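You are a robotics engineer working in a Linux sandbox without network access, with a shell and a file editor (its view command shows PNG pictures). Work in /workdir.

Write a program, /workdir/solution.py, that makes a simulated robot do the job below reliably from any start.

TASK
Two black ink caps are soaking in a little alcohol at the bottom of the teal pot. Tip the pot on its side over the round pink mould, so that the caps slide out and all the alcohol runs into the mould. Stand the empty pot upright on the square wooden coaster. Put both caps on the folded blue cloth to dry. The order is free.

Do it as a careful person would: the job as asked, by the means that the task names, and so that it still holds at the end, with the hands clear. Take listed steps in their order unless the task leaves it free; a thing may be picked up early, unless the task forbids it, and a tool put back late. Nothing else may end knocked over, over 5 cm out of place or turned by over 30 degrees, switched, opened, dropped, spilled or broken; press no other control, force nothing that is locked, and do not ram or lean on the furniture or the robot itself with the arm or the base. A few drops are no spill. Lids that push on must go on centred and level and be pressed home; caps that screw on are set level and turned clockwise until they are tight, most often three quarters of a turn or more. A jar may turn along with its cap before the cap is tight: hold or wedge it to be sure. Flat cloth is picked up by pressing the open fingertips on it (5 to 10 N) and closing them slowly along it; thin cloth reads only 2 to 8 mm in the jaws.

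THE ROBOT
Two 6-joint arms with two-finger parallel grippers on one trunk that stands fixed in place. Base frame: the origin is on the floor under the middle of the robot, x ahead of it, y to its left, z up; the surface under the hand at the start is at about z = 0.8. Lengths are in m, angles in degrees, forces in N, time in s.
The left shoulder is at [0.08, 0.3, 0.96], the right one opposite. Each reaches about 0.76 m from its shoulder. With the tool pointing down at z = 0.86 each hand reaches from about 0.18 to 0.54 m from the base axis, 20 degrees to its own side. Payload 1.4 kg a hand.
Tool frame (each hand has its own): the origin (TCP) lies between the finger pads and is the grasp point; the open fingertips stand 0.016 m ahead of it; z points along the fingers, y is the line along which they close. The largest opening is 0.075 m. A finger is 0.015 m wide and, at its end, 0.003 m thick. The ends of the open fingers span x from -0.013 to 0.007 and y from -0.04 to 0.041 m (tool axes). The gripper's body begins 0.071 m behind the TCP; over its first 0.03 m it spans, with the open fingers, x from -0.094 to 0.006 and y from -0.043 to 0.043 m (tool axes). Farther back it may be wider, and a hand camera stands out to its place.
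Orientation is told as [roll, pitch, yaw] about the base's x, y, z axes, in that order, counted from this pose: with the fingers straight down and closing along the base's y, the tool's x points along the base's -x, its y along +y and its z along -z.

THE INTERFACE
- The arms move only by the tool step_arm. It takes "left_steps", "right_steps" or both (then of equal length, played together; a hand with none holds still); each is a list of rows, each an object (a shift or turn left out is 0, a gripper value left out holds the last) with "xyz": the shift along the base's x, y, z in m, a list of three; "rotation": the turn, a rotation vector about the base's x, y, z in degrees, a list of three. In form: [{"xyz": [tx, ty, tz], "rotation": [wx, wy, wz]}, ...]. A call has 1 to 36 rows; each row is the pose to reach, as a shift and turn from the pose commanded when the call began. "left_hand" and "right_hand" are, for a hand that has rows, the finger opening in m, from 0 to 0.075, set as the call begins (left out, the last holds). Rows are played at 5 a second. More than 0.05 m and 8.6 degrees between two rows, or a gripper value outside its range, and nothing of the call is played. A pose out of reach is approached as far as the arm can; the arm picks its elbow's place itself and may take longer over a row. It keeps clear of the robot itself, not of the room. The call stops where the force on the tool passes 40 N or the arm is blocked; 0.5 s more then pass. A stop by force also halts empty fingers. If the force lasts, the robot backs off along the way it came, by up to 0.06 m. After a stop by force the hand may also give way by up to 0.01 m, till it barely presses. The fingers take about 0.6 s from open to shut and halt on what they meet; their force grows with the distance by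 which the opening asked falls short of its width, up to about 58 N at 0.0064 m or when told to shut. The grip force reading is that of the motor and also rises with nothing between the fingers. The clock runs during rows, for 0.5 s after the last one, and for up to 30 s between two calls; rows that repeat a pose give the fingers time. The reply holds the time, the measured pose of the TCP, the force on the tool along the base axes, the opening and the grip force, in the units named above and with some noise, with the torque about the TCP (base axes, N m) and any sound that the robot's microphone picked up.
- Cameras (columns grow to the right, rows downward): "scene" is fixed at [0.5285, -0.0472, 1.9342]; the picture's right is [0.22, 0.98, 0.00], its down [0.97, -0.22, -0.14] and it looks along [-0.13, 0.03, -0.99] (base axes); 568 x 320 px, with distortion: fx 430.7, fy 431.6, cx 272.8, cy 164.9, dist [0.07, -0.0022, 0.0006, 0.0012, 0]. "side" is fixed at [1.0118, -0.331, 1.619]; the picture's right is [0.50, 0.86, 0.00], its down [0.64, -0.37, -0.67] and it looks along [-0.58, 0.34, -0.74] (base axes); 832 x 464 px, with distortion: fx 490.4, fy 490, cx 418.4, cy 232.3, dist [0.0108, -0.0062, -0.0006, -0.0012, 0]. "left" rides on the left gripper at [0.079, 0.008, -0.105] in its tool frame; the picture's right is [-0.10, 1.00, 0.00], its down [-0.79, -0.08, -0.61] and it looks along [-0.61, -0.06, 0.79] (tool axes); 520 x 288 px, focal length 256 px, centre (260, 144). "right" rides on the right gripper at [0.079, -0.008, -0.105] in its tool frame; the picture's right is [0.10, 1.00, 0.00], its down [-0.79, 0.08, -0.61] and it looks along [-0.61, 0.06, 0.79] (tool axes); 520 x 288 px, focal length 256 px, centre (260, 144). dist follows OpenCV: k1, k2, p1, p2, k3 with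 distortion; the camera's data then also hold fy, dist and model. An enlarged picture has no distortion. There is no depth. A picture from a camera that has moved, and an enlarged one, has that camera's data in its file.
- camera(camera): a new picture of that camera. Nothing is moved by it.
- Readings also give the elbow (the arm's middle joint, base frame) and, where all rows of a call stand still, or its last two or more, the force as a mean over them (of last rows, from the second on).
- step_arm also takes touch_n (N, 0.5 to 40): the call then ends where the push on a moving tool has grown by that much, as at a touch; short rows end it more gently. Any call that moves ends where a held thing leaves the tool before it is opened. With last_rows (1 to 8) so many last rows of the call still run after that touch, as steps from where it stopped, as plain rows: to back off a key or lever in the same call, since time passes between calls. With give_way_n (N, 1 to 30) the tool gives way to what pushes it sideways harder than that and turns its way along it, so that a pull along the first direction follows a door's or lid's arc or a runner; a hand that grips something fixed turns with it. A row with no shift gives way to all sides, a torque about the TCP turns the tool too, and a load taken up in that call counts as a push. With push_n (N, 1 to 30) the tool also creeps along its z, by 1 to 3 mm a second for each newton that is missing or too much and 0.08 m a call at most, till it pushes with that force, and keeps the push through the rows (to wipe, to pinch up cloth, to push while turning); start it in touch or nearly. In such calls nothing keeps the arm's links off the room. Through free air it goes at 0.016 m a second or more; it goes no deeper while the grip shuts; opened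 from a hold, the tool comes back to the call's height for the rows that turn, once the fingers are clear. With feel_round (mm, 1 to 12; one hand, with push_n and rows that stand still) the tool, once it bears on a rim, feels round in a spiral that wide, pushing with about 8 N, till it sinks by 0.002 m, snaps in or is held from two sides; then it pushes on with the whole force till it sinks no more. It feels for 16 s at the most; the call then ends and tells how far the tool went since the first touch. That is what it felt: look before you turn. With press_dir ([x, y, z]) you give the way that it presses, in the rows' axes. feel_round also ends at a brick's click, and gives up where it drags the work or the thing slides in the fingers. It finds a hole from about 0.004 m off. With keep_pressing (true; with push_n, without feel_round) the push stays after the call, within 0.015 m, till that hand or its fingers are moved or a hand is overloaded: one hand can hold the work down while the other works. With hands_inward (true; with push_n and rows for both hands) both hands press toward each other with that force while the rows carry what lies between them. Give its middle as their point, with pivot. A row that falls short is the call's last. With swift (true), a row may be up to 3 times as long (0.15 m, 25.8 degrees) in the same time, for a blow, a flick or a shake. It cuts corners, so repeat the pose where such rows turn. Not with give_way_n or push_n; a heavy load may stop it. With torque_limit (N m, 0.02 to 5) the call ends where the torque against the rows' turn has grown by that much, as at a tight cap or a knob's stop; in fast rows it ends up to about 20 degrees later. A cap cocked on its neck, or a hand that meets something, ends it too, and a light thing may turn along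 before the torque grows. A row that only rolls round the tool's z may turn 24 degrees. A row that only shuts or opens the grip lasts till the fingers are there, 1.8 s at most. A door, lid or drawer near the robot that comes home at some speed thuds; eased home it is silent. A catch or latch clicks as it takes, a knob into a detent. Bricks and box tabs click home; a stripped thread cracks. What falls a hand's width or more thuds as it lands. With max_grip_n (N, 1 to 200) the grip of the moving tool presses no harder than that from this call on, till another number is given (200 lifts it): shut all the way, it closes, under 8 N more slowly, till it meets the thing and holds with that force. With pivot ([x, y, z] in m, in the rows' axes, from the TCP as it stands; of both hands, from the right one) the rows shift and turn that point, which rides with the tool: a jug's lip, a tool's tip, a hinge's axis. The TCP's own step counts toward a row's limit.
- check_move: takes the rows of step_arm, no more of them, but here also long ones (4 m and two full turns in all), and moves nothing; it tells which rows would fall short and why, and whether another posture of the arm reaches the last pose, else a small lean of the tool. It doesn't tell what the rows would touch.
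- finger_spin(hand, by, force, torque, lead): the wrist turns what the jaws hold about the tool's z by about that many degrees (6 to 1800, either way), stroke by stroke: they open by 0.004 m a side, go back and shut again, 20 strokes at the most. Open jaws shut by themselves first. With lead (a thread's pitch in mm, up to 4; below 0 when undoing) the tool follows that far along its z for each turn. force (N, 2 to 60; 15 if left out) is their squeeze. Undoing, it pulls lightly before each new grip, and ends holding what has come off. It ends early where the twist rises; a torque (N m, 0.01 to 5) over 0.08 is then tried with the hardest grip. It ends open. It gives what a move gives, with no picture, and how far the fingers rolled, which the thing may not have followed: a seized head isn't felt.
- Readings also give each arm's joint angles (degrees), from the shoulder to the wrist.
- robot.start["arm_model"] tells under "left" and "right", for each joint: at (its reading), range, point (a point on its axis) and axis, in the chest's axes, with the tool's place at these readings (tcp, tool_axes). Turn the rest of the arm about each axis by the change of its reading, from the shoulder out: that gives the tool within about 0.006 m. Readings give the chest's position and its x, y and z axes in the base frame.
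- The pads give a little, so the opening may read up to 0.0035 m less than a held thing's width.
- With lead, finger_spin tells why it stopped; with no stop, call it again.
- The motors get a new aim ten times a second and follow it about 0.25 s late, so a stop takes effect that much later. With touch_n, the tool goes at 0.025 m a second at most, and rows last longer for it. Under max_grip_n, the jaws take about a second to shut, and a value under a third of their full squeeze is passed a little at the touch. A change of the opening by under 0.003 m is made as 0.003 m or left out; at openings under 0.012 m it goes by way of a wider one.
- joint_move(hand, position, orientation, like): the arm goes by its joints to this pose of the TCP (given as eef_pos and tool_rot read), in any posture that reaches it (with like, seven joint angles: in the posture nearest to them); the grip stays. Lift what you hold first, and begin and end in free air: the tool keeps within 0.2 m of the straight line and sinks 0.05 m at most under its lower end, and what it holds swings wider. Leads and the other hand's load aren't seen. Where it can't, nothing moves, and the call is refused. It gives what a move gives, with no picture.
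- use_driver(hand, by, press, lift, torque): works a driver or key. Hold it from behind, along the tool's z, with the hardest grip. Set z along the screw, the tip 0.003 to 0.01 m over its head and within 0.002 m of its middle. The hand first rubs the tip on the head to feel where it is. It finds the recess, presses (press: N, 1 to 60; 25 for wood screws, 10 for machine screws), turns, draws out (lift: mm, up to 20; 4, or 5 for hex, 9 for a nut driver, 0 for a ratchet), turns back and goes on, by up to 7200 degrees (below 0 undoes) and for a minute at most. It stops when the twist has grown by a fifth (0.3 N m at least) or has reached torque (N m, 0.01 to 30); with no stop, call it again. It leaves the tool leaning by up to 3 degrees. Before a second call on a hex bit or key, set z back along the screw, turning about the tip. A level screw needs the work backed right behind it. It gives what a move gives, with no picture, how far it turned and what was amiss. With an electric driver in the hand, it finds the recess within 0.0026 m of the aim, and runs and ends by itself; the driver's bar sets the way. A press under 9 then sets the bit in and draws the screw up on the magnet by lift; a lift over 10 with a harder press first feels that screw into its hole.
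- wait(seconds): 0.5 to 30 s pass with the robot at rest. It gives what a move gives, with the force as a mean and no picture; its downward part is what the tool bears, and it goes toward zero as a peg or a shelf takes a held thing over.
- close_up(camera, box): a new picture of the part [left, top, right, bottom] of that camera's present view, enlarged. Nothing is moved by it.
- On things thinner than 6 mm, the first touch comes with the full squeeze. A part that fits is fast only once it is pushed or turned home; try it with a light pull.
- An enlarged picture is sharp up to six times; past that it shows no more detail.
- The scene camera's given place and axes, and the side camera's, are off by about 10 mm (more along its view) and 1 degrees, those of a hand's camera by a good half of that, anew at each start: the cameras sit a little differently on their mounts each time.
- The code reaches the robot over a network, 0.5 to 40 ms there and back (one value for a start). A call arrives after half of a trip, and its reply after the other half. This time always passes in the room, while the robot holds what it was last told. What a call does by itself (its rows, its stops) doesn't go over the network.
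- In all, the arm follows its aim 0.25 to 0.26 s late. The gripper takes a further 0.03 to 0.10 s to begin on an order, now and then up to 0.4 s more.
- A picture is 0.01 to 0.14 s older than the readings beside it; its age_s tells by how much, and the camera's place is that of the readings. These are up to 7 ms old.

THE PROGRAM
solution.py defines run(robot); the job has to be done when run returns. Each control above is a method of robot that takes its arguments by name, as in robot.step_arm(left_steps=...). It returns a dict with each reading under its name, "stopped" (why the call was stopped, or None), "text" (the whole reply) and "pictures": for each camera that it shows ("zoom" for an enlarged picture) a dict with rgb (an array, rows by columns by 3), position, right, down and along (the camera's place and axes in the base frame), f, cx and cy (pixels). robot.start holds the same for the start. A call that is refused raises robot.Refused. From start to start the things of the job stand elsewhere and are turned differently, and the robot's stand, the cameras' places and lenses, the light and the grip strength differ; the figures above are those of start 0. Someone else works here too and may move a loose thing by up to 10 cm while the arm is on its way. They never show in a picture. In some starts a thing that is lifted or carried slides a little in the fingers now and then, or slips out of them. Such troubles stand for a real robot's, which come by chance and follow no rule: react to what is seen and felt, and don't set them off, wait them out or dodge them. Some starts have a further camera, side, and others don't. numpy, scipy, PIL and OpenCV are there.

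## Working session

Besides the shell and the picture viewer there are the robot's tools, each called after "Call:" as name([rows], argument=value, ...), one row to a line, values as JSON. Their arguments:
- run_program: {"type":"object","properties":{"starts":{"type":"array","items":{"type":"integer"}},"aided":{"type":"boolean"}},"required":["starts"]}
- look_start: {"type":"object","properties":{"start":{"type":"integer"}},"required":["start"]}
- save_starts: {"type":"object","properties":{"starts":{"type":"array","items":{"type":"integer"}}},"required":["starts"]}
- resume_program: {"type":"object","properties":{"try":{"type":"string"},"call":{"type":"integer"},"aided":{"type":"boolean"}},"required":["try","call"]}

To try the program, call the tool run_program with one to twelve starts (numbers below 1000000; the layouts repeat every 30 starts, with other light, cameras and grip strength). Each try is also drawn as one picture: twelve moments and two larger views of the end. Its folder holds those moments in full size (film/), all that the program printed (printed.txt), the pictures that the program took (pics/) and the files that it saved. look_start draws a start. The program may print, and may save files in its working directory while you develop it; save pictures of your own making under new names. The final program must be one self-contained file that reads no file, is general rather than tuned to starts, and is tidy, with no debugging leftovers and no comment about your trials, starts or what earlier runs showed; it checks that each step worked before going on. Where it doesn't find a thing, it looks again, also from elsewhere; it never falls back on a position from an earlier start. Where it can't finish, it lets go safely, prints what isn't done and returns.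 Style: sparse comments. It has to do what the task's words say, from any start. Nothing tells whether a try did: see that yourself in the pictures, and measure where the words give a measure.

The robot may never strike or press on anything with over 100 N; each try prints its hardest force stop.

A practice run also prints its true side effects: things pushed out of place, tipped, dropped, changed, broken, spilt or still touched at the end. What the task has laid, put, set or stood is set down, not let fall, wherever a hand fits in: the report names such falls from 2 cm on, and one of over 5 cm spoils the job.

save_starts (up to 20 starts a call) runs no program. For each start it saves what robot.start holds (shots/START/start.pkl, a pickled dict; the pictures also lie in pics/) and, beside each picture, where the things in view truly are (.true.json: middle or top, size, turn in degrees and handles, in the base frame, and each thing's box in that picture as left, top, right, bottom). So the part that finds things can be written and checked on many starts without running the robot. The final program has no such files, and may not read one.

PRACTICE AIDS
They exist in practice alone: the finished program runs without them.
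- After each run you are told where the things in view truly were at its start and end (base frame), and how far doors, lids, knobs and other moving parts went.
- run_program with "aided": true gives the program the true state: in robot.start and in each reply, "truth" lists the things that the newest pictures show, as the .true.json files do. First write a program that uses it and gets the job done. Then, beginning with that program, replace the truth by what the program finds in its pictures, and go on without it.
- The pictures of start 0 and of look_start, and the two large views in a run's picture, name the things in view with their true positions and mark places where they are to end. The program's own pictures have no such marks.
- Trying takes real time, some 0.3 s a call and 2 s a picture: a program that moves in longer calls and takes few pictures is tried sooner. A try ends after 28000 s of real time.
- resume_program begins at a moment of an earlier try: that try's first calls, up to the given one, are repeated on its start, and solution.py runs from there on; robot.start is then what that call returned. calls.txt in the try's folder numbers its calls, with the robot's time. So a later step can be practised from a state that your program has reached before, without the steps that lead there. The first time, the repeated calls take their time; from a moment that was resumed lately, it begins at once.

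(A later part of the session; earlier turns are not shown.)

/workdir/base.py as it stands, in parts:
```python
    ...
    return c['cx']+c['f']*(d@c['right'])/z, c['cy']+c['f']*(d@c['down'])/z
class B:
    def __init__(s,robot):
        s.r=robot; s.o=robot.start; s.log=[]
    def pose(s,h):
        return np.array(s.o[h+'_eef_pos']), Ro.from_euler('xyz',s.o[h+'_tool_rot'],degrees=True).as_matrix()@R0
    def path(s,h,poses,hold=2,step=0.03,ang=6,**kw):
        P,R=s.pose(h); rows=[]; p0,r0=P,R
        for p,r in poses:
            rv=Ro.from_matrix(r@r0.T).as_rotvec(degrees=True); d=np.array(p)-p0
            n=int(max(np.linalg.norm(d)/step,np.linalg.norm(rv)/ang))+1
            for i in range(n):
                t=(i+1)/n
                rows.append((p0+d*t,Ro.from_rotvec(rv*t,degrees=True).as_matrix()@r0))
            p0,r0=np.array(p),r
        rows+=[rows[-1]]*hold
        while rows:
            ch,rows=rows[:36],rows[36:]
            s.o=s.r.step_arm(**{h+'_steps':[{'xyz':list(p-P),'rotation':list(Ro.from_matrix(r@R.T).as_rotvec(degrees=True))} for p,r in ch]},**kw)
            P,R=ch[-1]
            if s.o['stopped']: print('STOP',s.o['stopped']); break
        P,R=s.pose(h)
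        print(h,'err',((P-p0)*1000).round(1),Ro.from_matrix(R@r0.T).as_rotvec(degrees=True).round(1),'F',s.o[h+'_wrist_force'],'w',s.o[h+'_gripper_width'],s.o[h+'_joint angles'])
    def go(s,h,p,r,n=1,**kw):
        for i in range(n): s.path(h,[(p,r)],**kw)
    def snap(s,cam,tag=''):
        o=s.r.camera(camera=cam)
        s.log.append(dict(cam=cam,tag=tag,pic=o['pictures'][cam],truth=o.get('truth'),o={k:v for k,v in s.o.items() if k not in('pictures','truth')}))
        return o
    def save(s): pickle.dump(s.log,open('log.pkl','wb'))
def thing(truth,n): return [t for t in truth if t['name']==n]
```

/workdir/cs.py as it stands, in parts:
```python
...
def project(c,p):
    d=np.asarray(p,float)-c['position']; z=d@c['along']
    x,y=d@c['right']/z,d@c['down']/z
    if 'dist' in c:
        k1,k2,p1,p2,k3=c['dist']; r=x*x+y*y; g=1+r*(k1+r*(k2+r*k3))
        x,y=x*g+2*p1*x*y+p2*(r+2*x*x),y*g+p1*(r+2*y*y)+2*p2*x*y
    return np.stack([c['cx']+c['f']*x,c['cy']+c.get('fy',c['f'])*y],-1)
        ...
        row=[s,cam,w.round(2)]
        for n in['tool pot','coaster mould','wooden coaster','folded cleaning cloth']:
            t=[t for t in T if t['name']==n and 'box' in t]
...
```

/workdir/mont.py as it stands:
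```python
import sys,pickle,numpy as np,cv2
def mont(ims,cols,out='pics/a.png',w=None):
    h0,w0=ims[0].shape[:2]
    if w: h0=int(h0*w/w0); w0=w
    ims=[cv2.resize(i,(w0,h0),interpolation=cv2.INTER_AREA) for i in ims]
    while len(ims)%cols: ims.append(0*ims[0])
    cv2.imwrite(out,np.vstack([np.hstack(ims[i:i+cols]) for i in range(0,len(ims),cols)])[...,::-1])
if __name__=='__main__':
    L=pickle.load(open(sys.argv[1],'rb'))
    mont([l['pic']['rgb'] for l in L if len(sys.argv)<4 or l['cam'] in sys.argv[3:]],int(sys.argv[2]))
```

View /workdir/pics/a.png

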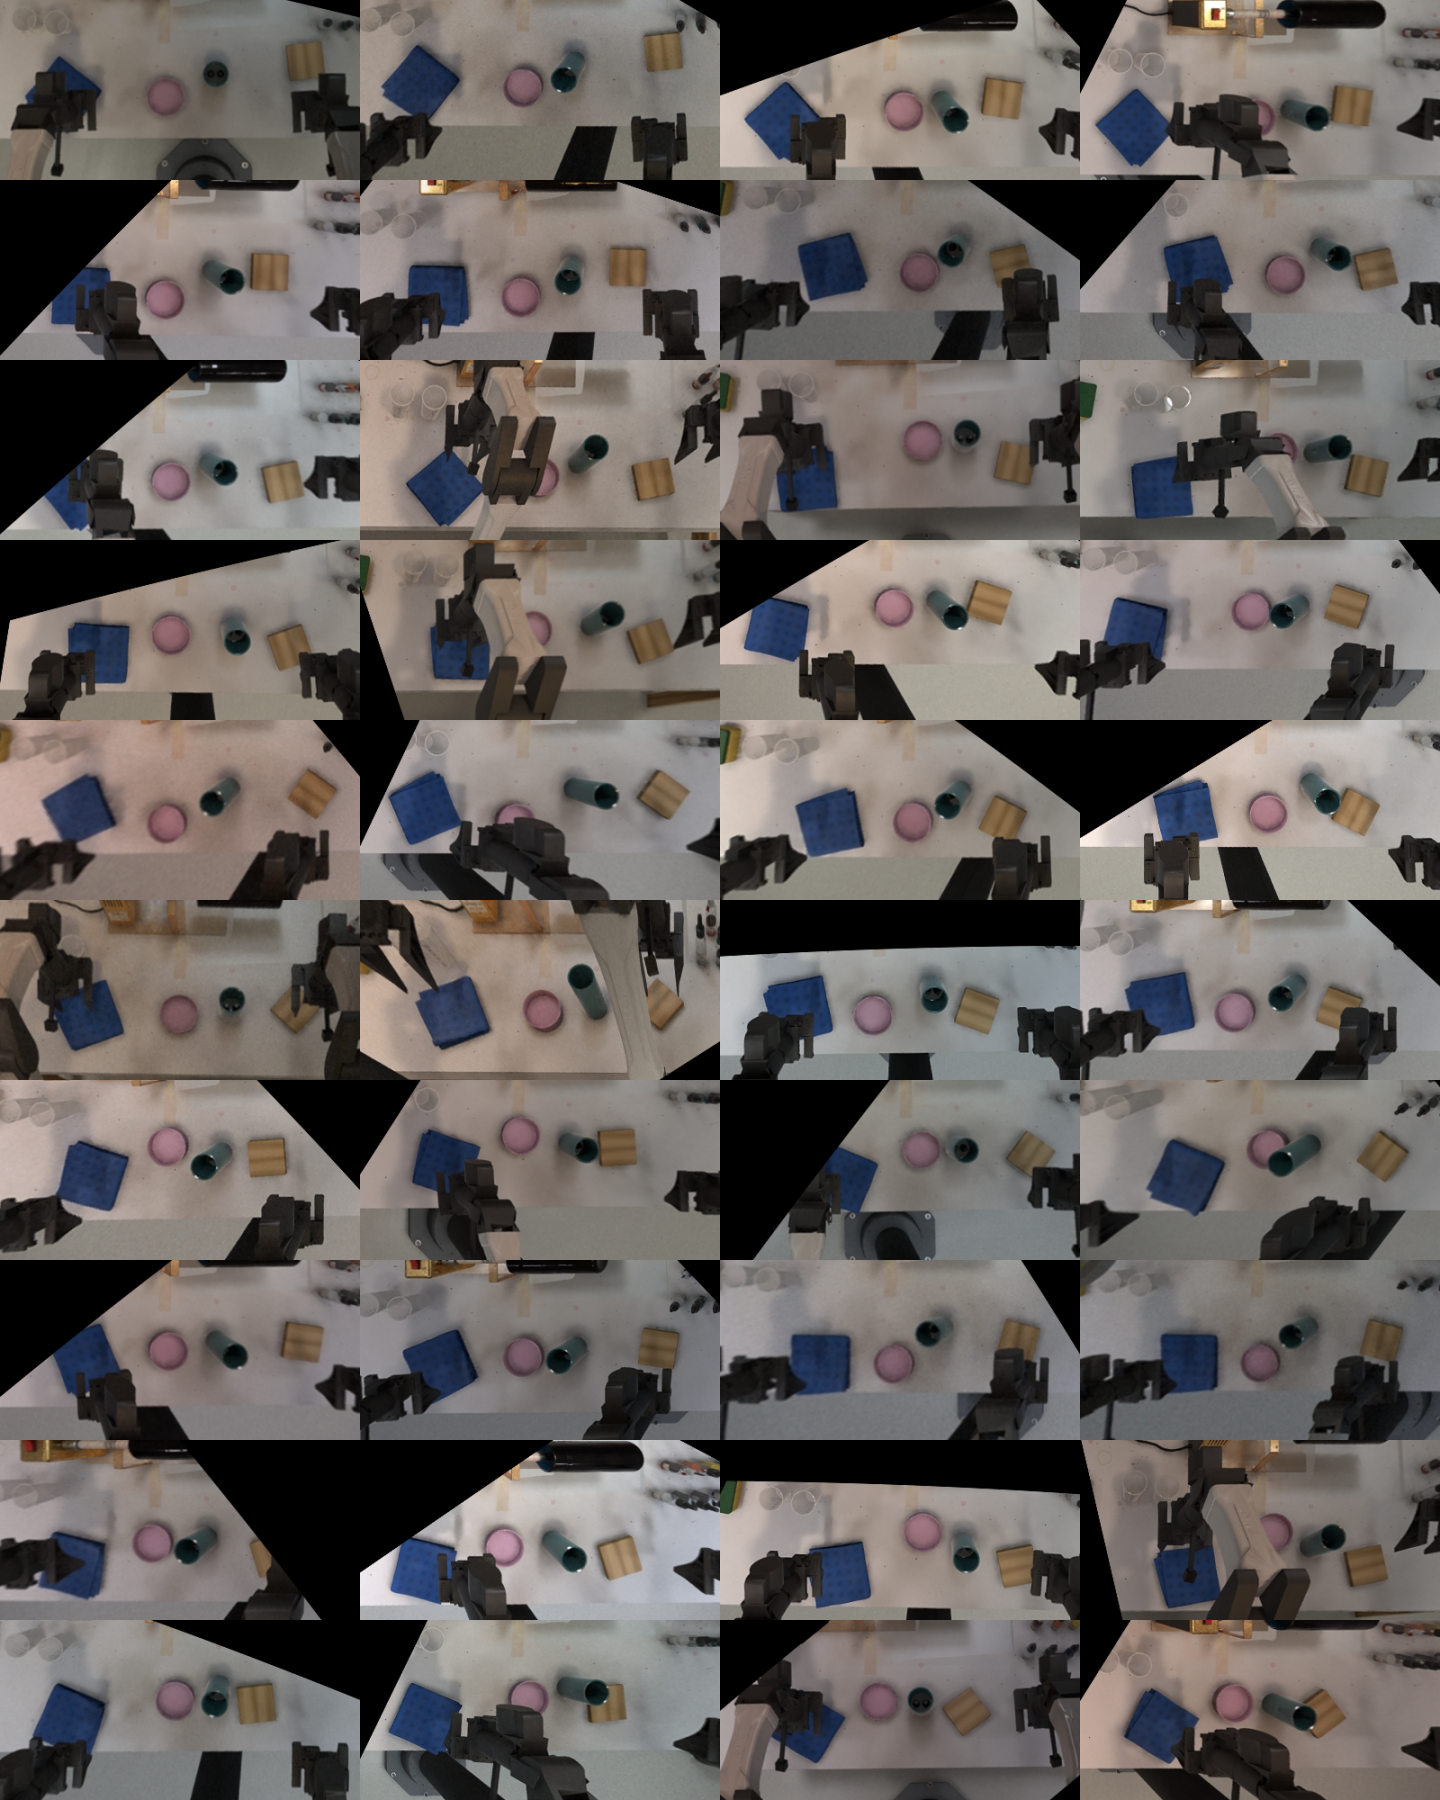

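```bash
cd /workdir; cat > vis.py <<'E'
import cv2
import numpy as np
from scipy.optimize import least_squares
from scipy.ndimage import map_coordinates
from scipy.spatial.transform import Rotation as Ro
TABLE=0.8
UP=np.array([0,0,1.])
POT_R,POT_H=0.034,0.075
MOULD_R,MOULD_H=0.0525,0.014
def unit(v): return v/np.linalg.norm(v,axis=-1,keepdims=True)
class View:
    def __init__(self,pic,shift=(0,0,0)):
        self.rgb=pic['rgb']
        self.axes=np.array([pic['right'],pic['down'],pic['along']],float)
        self.eye=np.array(pic['position'],float)+shift
        self.K=np.array([[pic['f'],0,pic['cx']-0.5],[0,pic.get('fy',pic['f']),pic['cy']-0.5],[0,0,1]])
        if 'dist' in pic:
            self.rgb=cv2.undistort(self.rgb,self.K,np.array(pic['dist'],float))
        self.h,self.w=self.rgb.shape[:2]
        f=cv2.GaussianBlur(self.rgb.astype(np.float32),(0,0),1.0)+4
        tone=np.dstack([np.log(f[...,0]/f[...,1]),np.log(f[...,2]/f[...,1]),np.log(f[...,1])])
        self.tone=tone-self.white(tone)
    def white(self,tone):
        v,u=np.mgrid[0:self.h:4,0:self.w:4]
        p=self.on_plane(np.stack([u,v],-1),TABLE)
        t=tone[::4,::4]
        ok=(abs(t[...,0]-0.05)<0.17)&(abs(t[...,1]+0.04)<0.14)&(t[...,2]>3.9)
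        desk=ok&(p[...,0]>0.3)&(p[...,0]<0.7)&(abs(p[...,1])<0.55)
        t=t[desk if desk.sum()>200 else ok]
        return np.median(t,0) if len(t) else np.array([0.05,-0.04,4.9])
    def project(self,p):
        q=(np.asarray(p)-self.eye)@self.axes.T@self.K.T
        return q[...,:2]/np.maximum(q[...,2:],1e-3)
    def ray(self,uv):
        uv=np.asarray(uv,float)
        q=np.concatenate([uv,np.ones_like(uv[...,:1])],-1)
        return unit(q@np.linalg.inv(self.K).T@self.axes)
    def on_plane(self,uv,z):
        d=self.ray(uv)
        return self.eye+d*((z-self.eye[2])/np.minimum(d[...,2],-1e-3))[...,None]
    def score(self,kind):
        u,v,l=np.moveaxis(self.tone,-1,0)
        if kind=='teal': return np.minimum(-u-0.08,np.minimum(-0.5*u-v+0.03,v+0.12))
        if kind=='pink': return np.minimum(np.minimum(u-0.11,v-0.035),0.6*u+0.08-v)
        if kind=='wood': return np.minimum(np.minimum(u-0.07,-v-0.17),l+1.1)
        if kind=='blue': return np.minimum(-u-0.2,v-0.28)
    def blobs(self,kind,least=30):
        m=(self.score(kind)>0).astype(np.uint8)
        m=cv2.morphologyEx(m,cv2.MORPH_OPEN,np.ones((2,2),np.uint8),anchor=(0,0)) if 0 else m
        m=cv2.morphologyEx(m,cv2.MORPH_OPEN,np.ones((3,3),np.uint8))
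        m=cv2.morphologyEx(m,cv2.MORPH_CLOSE,np.ones((3,3),np.uint8))
        cs,_=cv2.findContours(m,cv2.RETR_EXTERNAL,cv2.CHAIN_APPROX_NONE)
        cs=[c[:,0] for c in cs if cv2.contourArea(c)>least]
        return sorted(cs,key=lambda c:-cv2.contourArea(c))
    def edge(self,contour,kind):
        """Sub-pixel outline points of a blob, without those cut by the frame or a hand."""
        c=contour.astype(float)
        hull=cv2.convexHull(contour)
        i=np.arange(0,len(c),max(1,len(c)//150))
        t=c[(i+4)%len(c)]-c[i-4]
        t=t/np.maximum(np.linalg.norm(t,axis=1,keepdims=True),1e-6)
        n=t[:,::-1]*[1,-1]*np.sign(cv2.contourArea(contour,True))
        s=np.arange(-5,5.01,0.5)
        q=c[i,None,None]+s[None,:,None,None]*n[:,None,None]+np.arange(-1.5,2)[None,None,:,None]*t[:,None,None]
        def sample(im): return map_coordinates(im,[q[...,1],q[...,0]],order=1,mode='nearest').mean(-1)
        rgb=np.stack([sample(self.rgb[...,k].astype(np.float32)) for k in range(3)],-1)
        sc=sample(self.score(kind)); lum=sample(self.tone[...,2])
        g=np.linalg.norm(rgb[:,6:-2]-rgb[:,2:-6],axis=-1)*np.maximum(sc[:,:-8]-sc[:,8:],0)
        k=np.clip(g.argmax(1),1,g.shape[1]-2); r=np.arange(len(k))
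        a,b,d=g[r,k-1],g[r,k],g[r,k+1]
        off=s[k+4]+0.5*np.clip(0.5*(a-d)/np.minimum(a-2*b+d,-1e-9),-1,1)
        p=c[i]+n*off[:,None]
        inside=(p>3).all(1)&(p<[self.w-4,self.h-4]).all(1)
        convex=np.array([cv2.pointPolygonTest(hull,tuple(x),True) for x in c[i]])<2.5
        return p[inside&convex&(lum[:,-1]>-1.0)&(sc[:,-1]<0)]
ANG=np.linspace(0,2*np.pi,72,endpoint=False)
DIRS=np.stack([np.cos(ANG),np.sin(ANG)],-1)
def cylinder(foot,axis,r,h):
    a=unit(np.cross(axis,[0.6,0.8,0.1])); ring=r*DIRS@np.array([a,np.cross(axis,a)])
    return np.concatenate([foot+ring,foot+ring+h*axis])
def outside(view,shape,pts):
    poly=cv2.convexHull(view.project(shape).astype(np.float32),returnPoints=False)[:,0]
    poly=view.project(shape)[poly]
    e=np.roll(poly,-1,0)-poly
    n=e[:,::-1]*[1,-1]/np.maximum(np.linalg.norm(e,axis=1,keepdims=True),1e-9)
    return (pts@n.T-(poly*n).sum(1)).max(1)
def fit_cylinder(view,pts,foot,r,h,axis=UP,lean=4.0,sink=0.03):
    a=unit(np.cross(axis,[0.6,0.8,0.1])); b=np.cross(axis,a)
    def state(x):
        ax=unit(axis+np.radians(x[3])*a+np.radians(x[4])*b)
        return foot+x[:3]/1000+0.5*h*(axis-ax),ax
    def res(x):
        f,ax=state(x)
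        return np.r_[outside(view,cylinder(f,ax,r,h),pts),2*x[3:]/lean,x[2]/500/sink,x[:2]/50]
    x=np.zeros(5)
    for loss,sc in(('soft_l1',3),('cauchy',0.7)):
        x=least_squares(res,x,loss=loss,f_scale=sc,diff_step=None,max_nfev=40).x
    e=res(x)[:len(pts)]
    return *state(x),np.mean(abs(e)<1.0),np.median(abs(e))
E
cat > t1.py <<'E'
from vis import *
import pickle,time
from mont import mont
np.set_printoptions(precision=1,suppress=True,linewidth=200)
ims=[]
for s in range(4):
    for l in pickle.load(open(f'runs/005_start{s}/log.pkl','rb'))[2:]:
        v=View(l['pic']); im=cv2.resize(v.rgb,None,fx=2,fy=2); out=f"{s} {l['cam'][0]} {l['tag']:5s}"
        for n,kind,r,h in [('tool pot','teal',POT_R,POT_H),('coaster mould','pink',MOULD_R,MOULD_H)]:
            t=[t for t in l['truth'] if t['name']==n]
            if not t or (l['cam']=='left' and kind=='teal'): continue
            c=np.array(t[0]['centre']); c[2]=0.8
            b=v.blobs(kind)
            if not b: continue
            pts=v.edge(b[0],kind)
            if len(pts)<15: continue
            f,ax,good,med=fit_cylinder(v,pts,c,r,h)
            out+=f" | {kind} d{(f-c)*1000} tilt{np.degrees(ax[:2])} n{len(pts)} {good:.2f} {med:.2f}"
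            for p in pts: cv2.circle(im,(int(p[0]*2+1),int(p[1]*2+1)),1,(255,255,0),-1)
        print(out); ims.append(im[:400,260:1040])
mont([ims[i] for i in (0,3,4,8,11,14)],2)
E
time python3 t1.py
```

```text
0 r top   | pink d[ 8.5  0.2 -2.7] tilt[-0.   1.7] n251 0.90 0.14
0 r pre   | pink d[11.8  7.7  3.3] tilt[ 0.5 -2. ] n286 0.92 0.10
0 r pre   | teal d[ 4.7  1.9 -1.2] tilt[ 2.6 -2.8] n139 0.68 0.53 | pink d[12.5  5.2  3.5] tilt[ 0.6 -2. ] n276 0.99 0.13
0 r pre   | teal d[2.9 3.7 0.2] tilt[ 0.2 -3.7] n156 0.63 0.44 | pink d[10.1  5.5  4.1] tilt[ 0.8 -1.9] n152 0.97 0.13
0 l mould | pink d[-1.8 -1.6 -0.5] tilt[-0.2 -1.4] n127 0.84 0.20
0 l mould | pink d[-2.6 -1.6  1.3] tilt[-0.9 -0.1] n99 0.92 0.17
0 l mould | pink d[ 1.5 -1.9  1.6] tilt[-0.5  0.3] n171 0.93 0.20
0 l mould | pink d[-2.2 -5.   0.5] tilt[-1.2  0.1] n151 0.87 0.19
1 r top   | teal d[22.6 20.7 -3.2] tilt[-10.5  -4.7] n245 0.60 0.65 | pink d[-3.6  7.9  2.6] tilt[-2.4  1.4] n216 0.83 0.15
1 r pre   | teal d[19.9  9.6  8.9] tilt[-9.5 -0.6] n132 0.81 0.33 | pink d[4.9 3.5 4.2] tilt[-4.2  2.5] n236 0.97 0.09
1 r pre   | teal d[ 3.1  7.1 11.8] tilt[-3.9  1.8] n142 0.77 0.41 | pink d[-0.1  7.2  3.9] tilt[-4.3  2.4] n236 1.00 0.11
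1 r pre   | teal d[ 5.   3.  13.3] tilt[-8.5  2.9] n132 0.74 0.36 | pink d[-1.1  6.8  3.5] tilt[-4.3  2.4] n277 0.99 0.11
1 l mould | pink d[-14.5  -1.7  -2.9] tilt[3.1 1.3] n119 0.87 0.18
1 l mould | pink d[-9.6 -0.8 -4.1] tilt[ 3.1 -0. ] n128 0.98 0.12
1 l mould | pink d[-8.8  4.5 -7.2] tilt[ 2.8 -0.1] n92 0.87 0.22
1 l mould | pink d[-5.  -2.1 -0.7] tilt[3.6 1.1] n106 0.84 0.19
2 r top   | teal d[11.5 20.1  4.9] tilt[-9.7 -7.7] n251 0.59 0.72 | pink d[-4.7 10.3 16.2] tilt[-1.1 -1.9] n281 0.93 0.14
2 r pre   | teal d[ 2.9 10.9 13.3] tilt[-6.4 -4.4] n132 0.83 0.25 | pink d[-9.4  5.2 17.7] tilt[-1.8 -2.3] n146 1.00 0.06
2 r pre   | teal d[ 2.7  9.2 18.1] tilt[-11.7  -7.4] n150 0.73 0.50 | pink d[-13.6  -1.1  18.3] tilt[-1.4 -2.1] n100 0.99 0.10
2 r pre   | teal d[-8.8  3.4 14.6] tilt[-1.9 -3.1] n146 0.74 0.38 | pink d[-14.7  -4.3  17.2] tilt[-1.4 -2. ] n194 0.98 0.08
2 l mould | pink d[ 0.4 -7.6 -1.7] tilt[ 1.6 -0.1] n142 0.82 0.16
2 l mould | pink d[ 0.9 -6.   0.7] tilt[1.3 1.6] n140 0.86 0.14
2 l mould | pink d[-1.2 -8.4 -1.6] tilt[1.3 0.8] n120 0.87 0.28
2 l mould | pink d[ 3.8 -0.9  0.5] tilt[2.3 1.6] n114 0.84 0.17
3 r top   | teal d[35.6 20.6 -0.9] tilt[-13.8  -6.6] n237 0.54 0.88 | pink d[23.5 18.5  6.8] tilt[-3.5 -2.9] n275 0.88 0.25
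3 r pre   | teal d[22.5 16.  23.9] tilt[-7.9 -6.9] n143 0.89 0.22 | pink d[16.1 15.8 31.8] tilt[-3.3 -5.5] n158 0.94 0.12
3 r pre   | teal d[ 8.4  8.8 25. ] tilt[-3.9 -6.3] n125 0.74 0.32 | pink d[12.9 11.8 30. ] tilt[-3.2 -5.2] n162 0.89 0.13
3 r pre   | teal d[ 7.1 10.2 23. ] tilt[-3.8 -6.8] n130 0.85 0.29 | pink d[21.8 21.6 19.2] tilt[ 8.1 17.1] n127 0.92 0.21
3 l mould | pink d[ 2.1 -9.5 -0.7] tilt[-0.2  0.8] n155 0.81 0.28
3 l mould | pink d[  0.1 -10.1   2.2] tilt[0.5 1.5] n153 0.85 0.22
3 l mould | pink d[-3.8 -8.2  0.4] tilt[0.1 1.7] n137 0.85 0.34
3 l mould | pink d[ 5.  -7.   2.6] tilt[0.5 2.1] n118 0.84 0.19
real	0m4.610s
user	0m3.788s
sys	0m0.950s
```

View /workdir/pics/a.png

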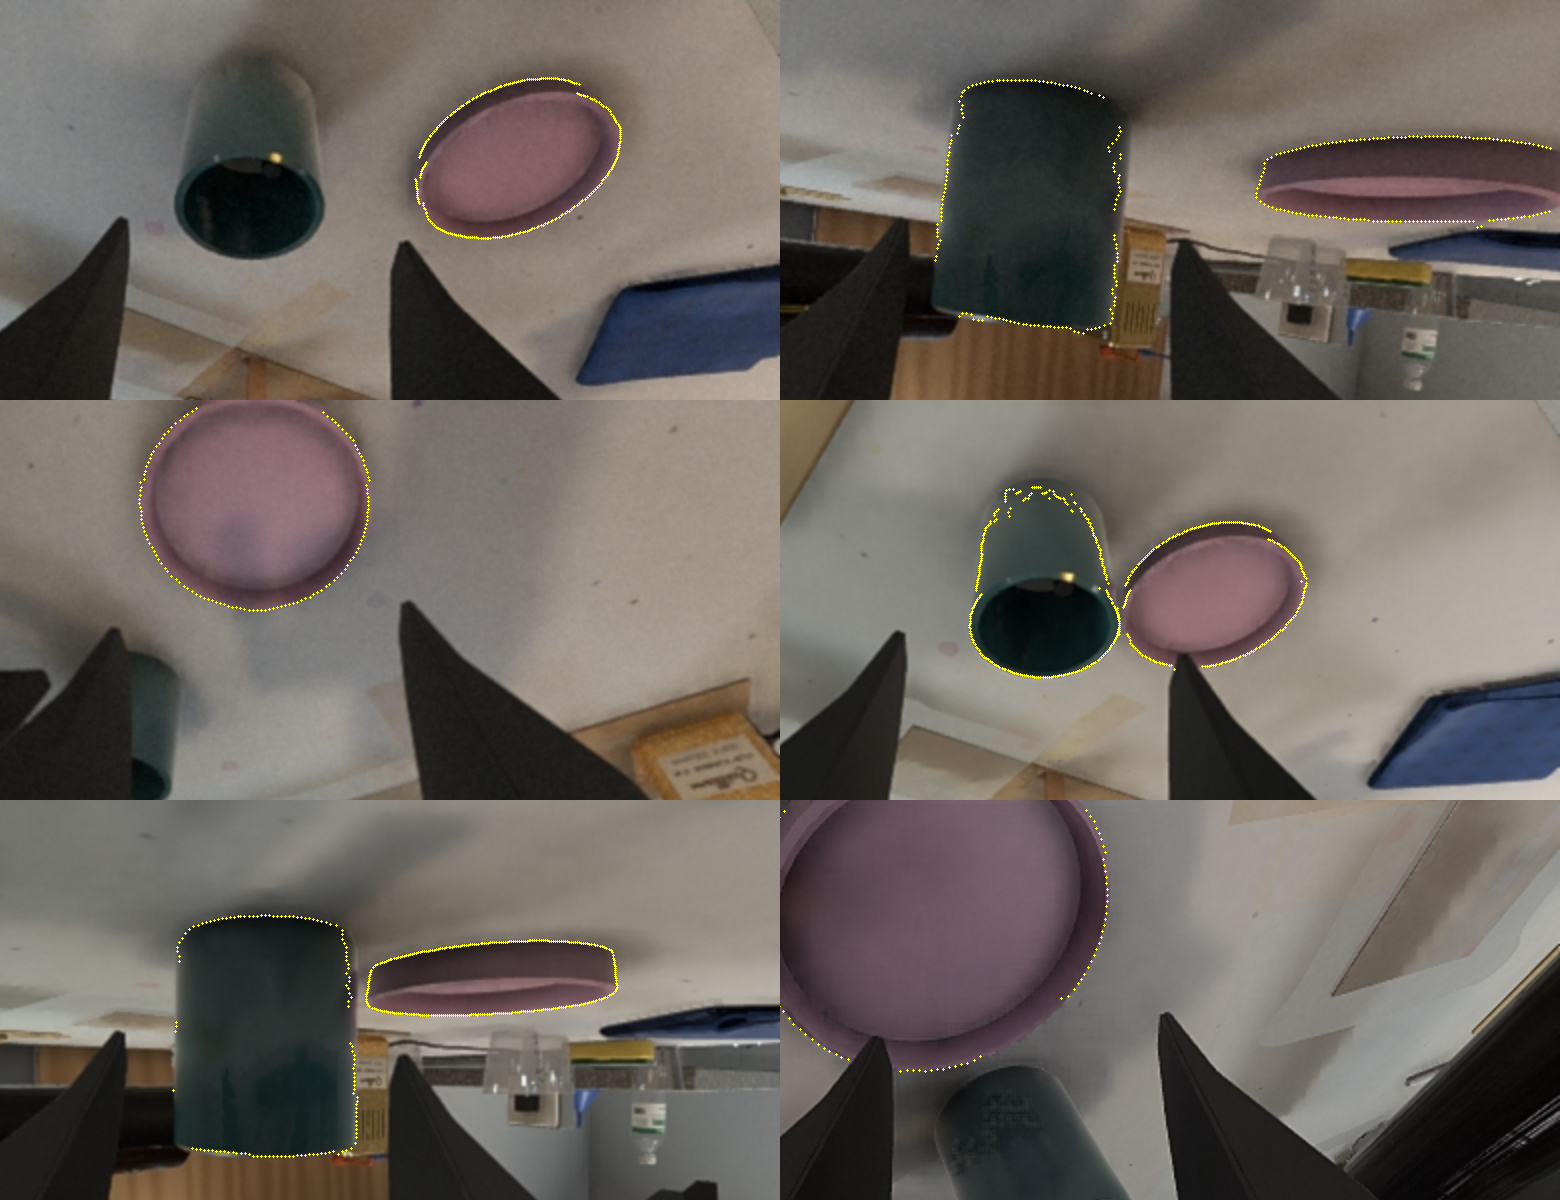

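```bash
cd /workdir; python3 - <<'E'
s=open('kin.py').read()
s=s[:s.index("if __name__")]
s+='''
def fk(q,side=-1):
    q=np.radians(q); a=q[...,1]; b=a+q[...,2]-np.radians(OFF); p=q[...,1:4].sum(-1)
    R=(Ro.from_euler('ZYX',np.stack([q[...,0],p,-q[...,4]],-1))*Ro.from_rotvec(q[...,5:6]*[0,0,1.])).as_matrix()
    r=0.02+L1*np.sin(a)+L2*np.sin(b)+L3*np.sin(p); z=L1*np.cos(a)+L2*np.cos(b)+L3*np.cos(p)
    return np.stack([0.06+r*np.cos(q[...,0]),0.3*side+r*np.sin(q[...,0]),0.96+z],-1)-R@WT,R
'''
open('kin.py','w').write(s)
b=open('base.py').read()
b=b.replace("        print(h,'err'","        print(file=LOG,*(h,'err'").replace("s.o[h+'_joint angles'])","s.o[h+'_joint angles']))").replace("class B:","LOG=open('log.txt','w',buffering=1)\nclass B:")
open('base.py','w').write(b)
E
cat kin.py base.py > solution.py; cat >> solution.py <<'E'
def run(robot):
    b=B(robot); T=robot.start['truth']
    rng=np.random.default_rng(1); H=hull(0.075)
    for h,side in(('right',-1),('left',1)):
        P,R=b.pose(h); b.go(h,P+[-0.05,0.1*side,0.08],R)
    for h,side in(('right',-1),('left',1)):
        home=b.pose(h); n=0
        m=np.array(thing(b.snap('scene')['truth'],'coaster mould')[0]['centre'])
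        for k in range(400000):
            q0=ik(*b.pose(h),side)
            q=np.array([rng.uniform(10,70)*-side,rng.uniform(-20,60),rng.uniform(45,140),rng.uniform(-60,78),rng.uniform(-70,70),rng.uniform(-105,105)])
            P,R=fk(q,side)
            d=R.T@(m-P)-[0.079,0,-0.105]; dist=np.linalg.norm(d)
            if dist>0.36 or dist<0.16 or d@[-0.35,0,0.937]/dist<0.96: continue
            if n and np.abs(q-q0).max()>110: continue
            Ps,Rs=fk(np.linspace(q0,q,12),side)
            pts=Ps[:,None]+np.einsum('nij,kj->nki',Rs,H)
            if pts[...,2].min()<0.905 or pts[...,0].max()>0.62 or (pts[...,1]*-side).max()>0.2: continue
            b.path(h,list(zip(Ps[1:],Rs[1:])),step=0.045,ang=8,hold=3)
            o=b.snap(h); n+=1
            t=thing(o['truth'],'coaster mould')
            if t: m=np.array(t[0]['centre'])
            if n>=18: break
        Ps,Rs=fk(np.linspace(ik(*b.pose(h),side),ik(*home,side),12),side)
        b.path(h,list(zip(Ps[1:]+[0,0,0.02],Rs[1:])))
    b.save()
E
```

```text
(no output)
```

Call:
run_program(starts=[1,2,3,4], aided=true)

```text
start 1: the program ran to its end; ended at 155 s after 78 calls; force stops 0; side effects: none; picture: runs/006_start1/film.png
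truly, at the start (base frame, m): tool pot middle [0.43, -0.05, 0.837], turned -90.0 degrees; coaster mould middle [0.411, 0.06, 0.807], turned -178.0 degrees; wooden coaster middle [0.444, -0.211, 0.806], turned 172.0 degrees; ink bottle cap middle [0.43, -0.063, 0.821], turned -90.0 degrees; folded cleaning cloth middle [0.38, 0.387, 0.81], turned -47.0 degrees; ink bottle cap middle [0.565, -0.346, 0.873], turned -86.0 degrees; white ink bottle middle [0.565, -0.346, 0.843], turned -86.0 degrees; mixing cup middle [0.565, 0.37, 0.833], turned -94.0 degrees; ink bottle cap middle [0.561, -0.401, 0.873], turned -71.0 degrees; teal ink bottle middle [0.561, -0.401, 0.843], turned -71.0 degrees; ink bottle cap middle [0.561, -0.458, 0.873], turned -70.0 degrees; blue ink bottle middle [0.561, -0.458, 0.843], turned -70.0 degrees; mixing cup middle [0.575, 0.455, 0.833], turned -108.0 degrees; red ink bottle middle [0.647, -0.373, 0.843], turned -89.0 degrees; ink bottle cap middle [0.563, -0.519, 0.873], turned -89.0 degrees; ink bottle cap middle [0.646, -0.429, 0.873], turned -69.0 degrees
truly, at the end (base frame, m): tool pot middle [0.43, -0.05, 0.837], turned -90.0 degrees; coaster mould middle [0.411, 0.06, 0.807], turned -178.0 degrees; wooden coaster middle [0.444, -0.211, 0.806], turned 172.0 degrees; ink bottle cap middle [0.43, -0.063, 0.821], turned -90.0 degrees; folded cleaning cloth middle [0.38, 0.387, 0.81], turned -47.0 degrees; ink bottle cap middle [0.561, -0.401, 0.873], turned -71.0 degrees; ink bottle cap middle [0.561, -0.458, 0.873], turned -70.0 degrees; ink bottle cap middle [0.565, -0.346, 0.873], turned -86.0 degrees; teal ink bottle middle [0.561, -0.401, 0.843], turned -71.0 degrees; blue ink bottle middle [0.561, -0.458, 0.843], turned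 -70.0 degrees; white ink bottle middle [0.565, -0.346, 0.843], turned -86.0 degrees; ink bottle cap middle [0.563, -0.519, 0.873], turned -89.0 degrees; mixing cup middle [0.565, 0.37, 0.833], turned -94.0 degrees; mixing cup middle [0.575, 0.455, 0.833], turned -108.0 degrees; purple ink bottle middle [0.563, -0.519, 0.843], turned -89.0 degrees; ink bottle cap middle [0.562, -0.576, 0.873], turned -106.0 degrees
truly, parts that move: drive socket turns from 0 (shut) to 360 (open) degrees: 0 at the start, 0 to 0 on the way, 0 at the end; turner switch turns from -12 (shut) to 12 (open) degrees: -12 at the start, -12 to -12 on the way, -12 at the end

start 2: the program ran to its end; ended at 138 s after 56 calls; force stops 0; side effects: none; picture: runs/006_start2/film.png
truly, at the start (base frame, m): tool pot middle [0.48, -0.05, 0.837], turned -90.0 degrees; coaster mould middle [0.403, 0.089, 0.807], turned -5.0 degrees; wooden coaster middle [0.483, -0.204, 0.806], turned -1.0 degrees; ink bottle cap middle [0.48, -0.063, 0.821], turned -90.0 degrees; folded cleaning cloth middle [0.407, 0.316, 0.81], turned -1.0 degrees; ink bottle cap middle [0.48, -0.037, 0.821], turned -90.0 degrees; ink bottle cap middle [0.615, -0.346, 0.873], turned -86.0 degrees; white ink bottle middle [0.615, -0.346, 0.843], turned -86.0 degrees; mixing cup middle [0.615, 0.37, 0.833], turned -94.0 degrees; ink bottle cap middle [0.611, -0.401, 0.873], turned -71.0 degrees; teal ink bottle middle [0.611, -0.401, 0.843], turned -71.0 degrees; ink bottle cap middle [0.611, -0.458, 0.873], turned -70.0 degrees; blue ink bottle middle [0.611, -0.458, 0.843], turned -70.0 degrees; mixing cup middle [0.625, 0.455, 0.833], turned -108.0 degrees; ink bottle cap middle [0.613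, -0.519, 0.873], turned -89.0 degrees; red ink bottle middle [0.697, -0.373, 0.843], turned -89.0 degrees
truly, at the end (base frame, m): tool pot middle [0.48, -0.05, 0.837], turned -90.0 degrees; coaster mould middle [0.403, 0.089, 0.807], turned -5.0 degrees; wooden coaster middle [0.483, -0.204, 0.806], turned -1.0 degrees; ink bottle cap middle [0.48, -0.063, 0.821], turned -90.0 degrees; folded cleaning cloth middle [0.407, 0.316, 0.81], turned -1.0 degrees; ink bottle cap middle [0.48, -0.037, 0.821], turned -90.0 degrees; ink bottle cap middle [0.611, -0.401, 0.873], turned -71.0 degrees; ink bottle cap middle [0.611, -0.458, 0.873], turned -70.0 degrees; ink bottle cap middle [0.615, -0.346, 0.873], turned -86.0 degrees; teal ink bottle middle [0.611, -0.401, 0.843], turned -71.0 degrees; mixing cup middle [0.615, 0.37, 0.833], turned -94.0 degrees; blue ink bottle middle [0.611, -0.458, 0.843], turned -70.0 degrees; white ink bottle middle [0.615, -0.346, 0.843], turned -86.0 degrees; ink bottle cap middle [0.613, -0.519, 0.873], turned -89.0 degrees; mixing cup middle [0.625, 0.455, 0.833], turned -108.0 degrees; purple ink bottle middle [0.613, -0.519, 0.843], turned -89.0 degrees
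truly, parts that move: drive socket turns from 0 (shut) to 360 (open) degrees: 0 at the start, 0 to 0 on the way, 0 at the end; turner switch turns from -12 (shut) to 12 (open) degrees: -12 at the start, -12 to -12 on the way, -12 at the end

start 3: the program ran to its end; ended at 145 s after 78 calls; force stops 0; side effects: none; picture: runs/006_start3/film.png
truly, at the start (base frame, m): tool pot middle [0.53, -0.1, 0.837], turned -90.0 degrees; coaster mould middle [0.46, 0.006, 0.807], turned -3.0 degrees; wooden coaster middle [0.475, -0.245, 0.806], turned 103.0 degrees; ink bottle cap middle [0.53, -0.113, 0.821], turned -90.0 degrees; folded cleaning cloth middle [0.477, 0.246, 0.81], turned 14.0 degrees; ink bottle cap middle [0.53, -0.087, 0.821], turned -90.0 degrees; mixing cup middle [0.665, 0.32, 0.833], turned -94.0 degrees; ink bottle cap middle [0.665, -0.396, 0.873], turned -86.0 degrees; white ink bottle middle [0.665, -0.396, 0.843], turned -86.0 degrees; ink bottle cap middle [0.661, -0.451, 0.873], turned -71.0 degrees; mixing cup middle [0.675, 0.405, 0.833], turned -108.0 degrees; teal ink bottle middle [0.661, -0.451, 0.843], turned -71.0 degrees; ink bottle cap middle [0.661, -0.508, 0.873], turned -70.0 degrees; blue ink bottle middle [0.661, -0.508, 0.843], turned -70.0 degrees; red ink bottle middle [0.747, -0.423, 0.843], turned -89.0 degrees; ink bottle cap middle [0.663, -0.569, 0.873], turned -89.0 degrees
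truly, at the end (base frame, m): tool pot middle [0.53, -0.1, 0.837], turned -90.0 degrees; coaster mould middle [0.46, 0.006, 0.807], turned -3.0 degrees; wooden coaster middle [0.475, -0.245, 0.806], turned 103.0 degrees; ink bottle cap middle [0.53, -0.113, 0.821], turned -90.0 degrees; folded cleaning cloth middle [0.477, 0.246, 0.81], turned 14.0 degrees; ink bottle cap middle [0.53, -0.087, 0.821], turned -90.0 degrees; ink bottle cap middle [0.665, -0.396, 0.873], turned -86.0 degrees; ink bottle cap middle [0.661, -0.451, 0.873], turned -71.0 degrees; ink bottle cap middle [0.661, -0.508, 0.873], turned -70.0 degrees; white ink bottle middle [0.665, -0.396, 0.843], turned -86.0 degrees; teal ink bottle middle [0.661, -0.451, 0.843], turned -71.0 degrees; blue ink bottle middle [0.661, -0.508, 0.843], turned -70.0 degrees; mixing cup middle [0.675, 0.405, 0.833], turned -108.0 degrees; mixing cup middle [0.665, 0.32, 0.833], turned -94.0 degrees; ink bottle cap middle [0.663, -0.569, 0.873], turned -89.0 degrees; purple ink bottle middle [0.663, -0.569, 0.843], turned -89.0 degrees
truly, parts that move: drive socket turns from 0 (shut) to 360 (open) degrees: 0 at the start, 0 to 0 on the way, 0 at the end; turner switch turns from -12 (shut) to 12 (open) degrees: -12 at the start, -12 to -12 on the way, -12 at the end

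start 4: the program ran to its end; ended at 151 s after 78 calls; force stops 0; side effects: none; picture: runs/006_start4/film.png
truly, at the start (base frame, m): tool pot middle [0.43, -0.05, 0.837], turned -90.0 degrees; coaster mould middle [0.385, 0.065, 0.807], turned -16.0 degrees; wooden coaster middle [0.382, -0.251, 0.806], turned -168.0 degrees; ink bottle cap middle [0.43, -0.063, 0.821], turned -90.0 degrees; folded cleaning cloth middle [0.354, 0.322, 0.81], turned -49.0 degrees; ink bottle cap middle [0.565, -0.346, 0.873], turned -86.0 degrees; white ink bottle middle [0.565, -0.346, 0.843], turned -86.0 degrees; mixing cup middle [0.565, 0.37, 0.833], turned -94.0 degrees; ink bottle cap middle [0.561, -0.401, 0.873], turned -71.0 degrees; teal ink bottle middle [0.561, -0.401, 0.843], turned -71.0 degrees; ink bottle cap middle [0.561, -0.458, 0.873], turned -70.0 degrees; blue ink bottle middle [0.561, -0.458, 0.843], turned -70.0 degrees; mixing cup middle [0.575, 0.455, 0.833], turned -108.0 degrees; red ink bottle middle [0.647, -0.373, 0.843], turned -89.0 degrees; ink bottle cap middle [0.563, -0.519, 0.873], turned -89.0 degrees; ink bottle cap middle [0.646, -0.429, 0.873], turned -69.0 degrees
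truly, at the end (base frame, m): tool pot middle [0.43, -0.05, 0.837], turned -90.0 degrees; coaster mould middle [0.385, 0.065, 0.807], turned -16.0 degrees; wooden coaster middle [0.382, -0.251, 0.806], turned -168.0 degrees; ink bottle cap middle [0.43, -0.063, 0.821], turned -90.0 degrees; folded cleaning cloth middle [0.354, 0.322, 0.81], turned -49.0 degrees; ink bottle cap middle [0.561, -0.401, 0.873], turned -71.0 degrees; ink bottle cap middle [0.561, -0.458, 0.873], turned -70.0 degrees; ink bottle cap middle [0.565, -0.346, 0.873], turned -86.0 degrees; teal ink bottle middle [0.561, -0.401, 0.843], turned -71.0 degrees; mixing cup middle [0.565, 0.37, 0.833], turned -94.0 degrees; blue ink bottle middle [0.561, -0.458, 0.843], turned -70.0 degrees; ink bottle cap middle [0.563, -0.519, 0.873], turned -89.0 degrees; white ink bottle middle [0.565, -0.346, 0.843], turned -86.0 degrees; mixing cup middle [0.575, 0.455, 0.833], turned -108.0 degrees; purple ink bottle middle [0.563, -0.519, 0.843], turned -89.0 degrees; ink bottle cap middle [0.562, -0.576, 0.873], turned -106.0 degrees
truly, parts that move: turner switch turns from -12 (shut) to 12 (open) degrees: -12 at the start, -12 to -12 on the way, -12 at the end; drive socket turns from 0 (shut) to 360 (open) degrees: 0 at the start, 0 to 0 on the way, 0 at the end
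```

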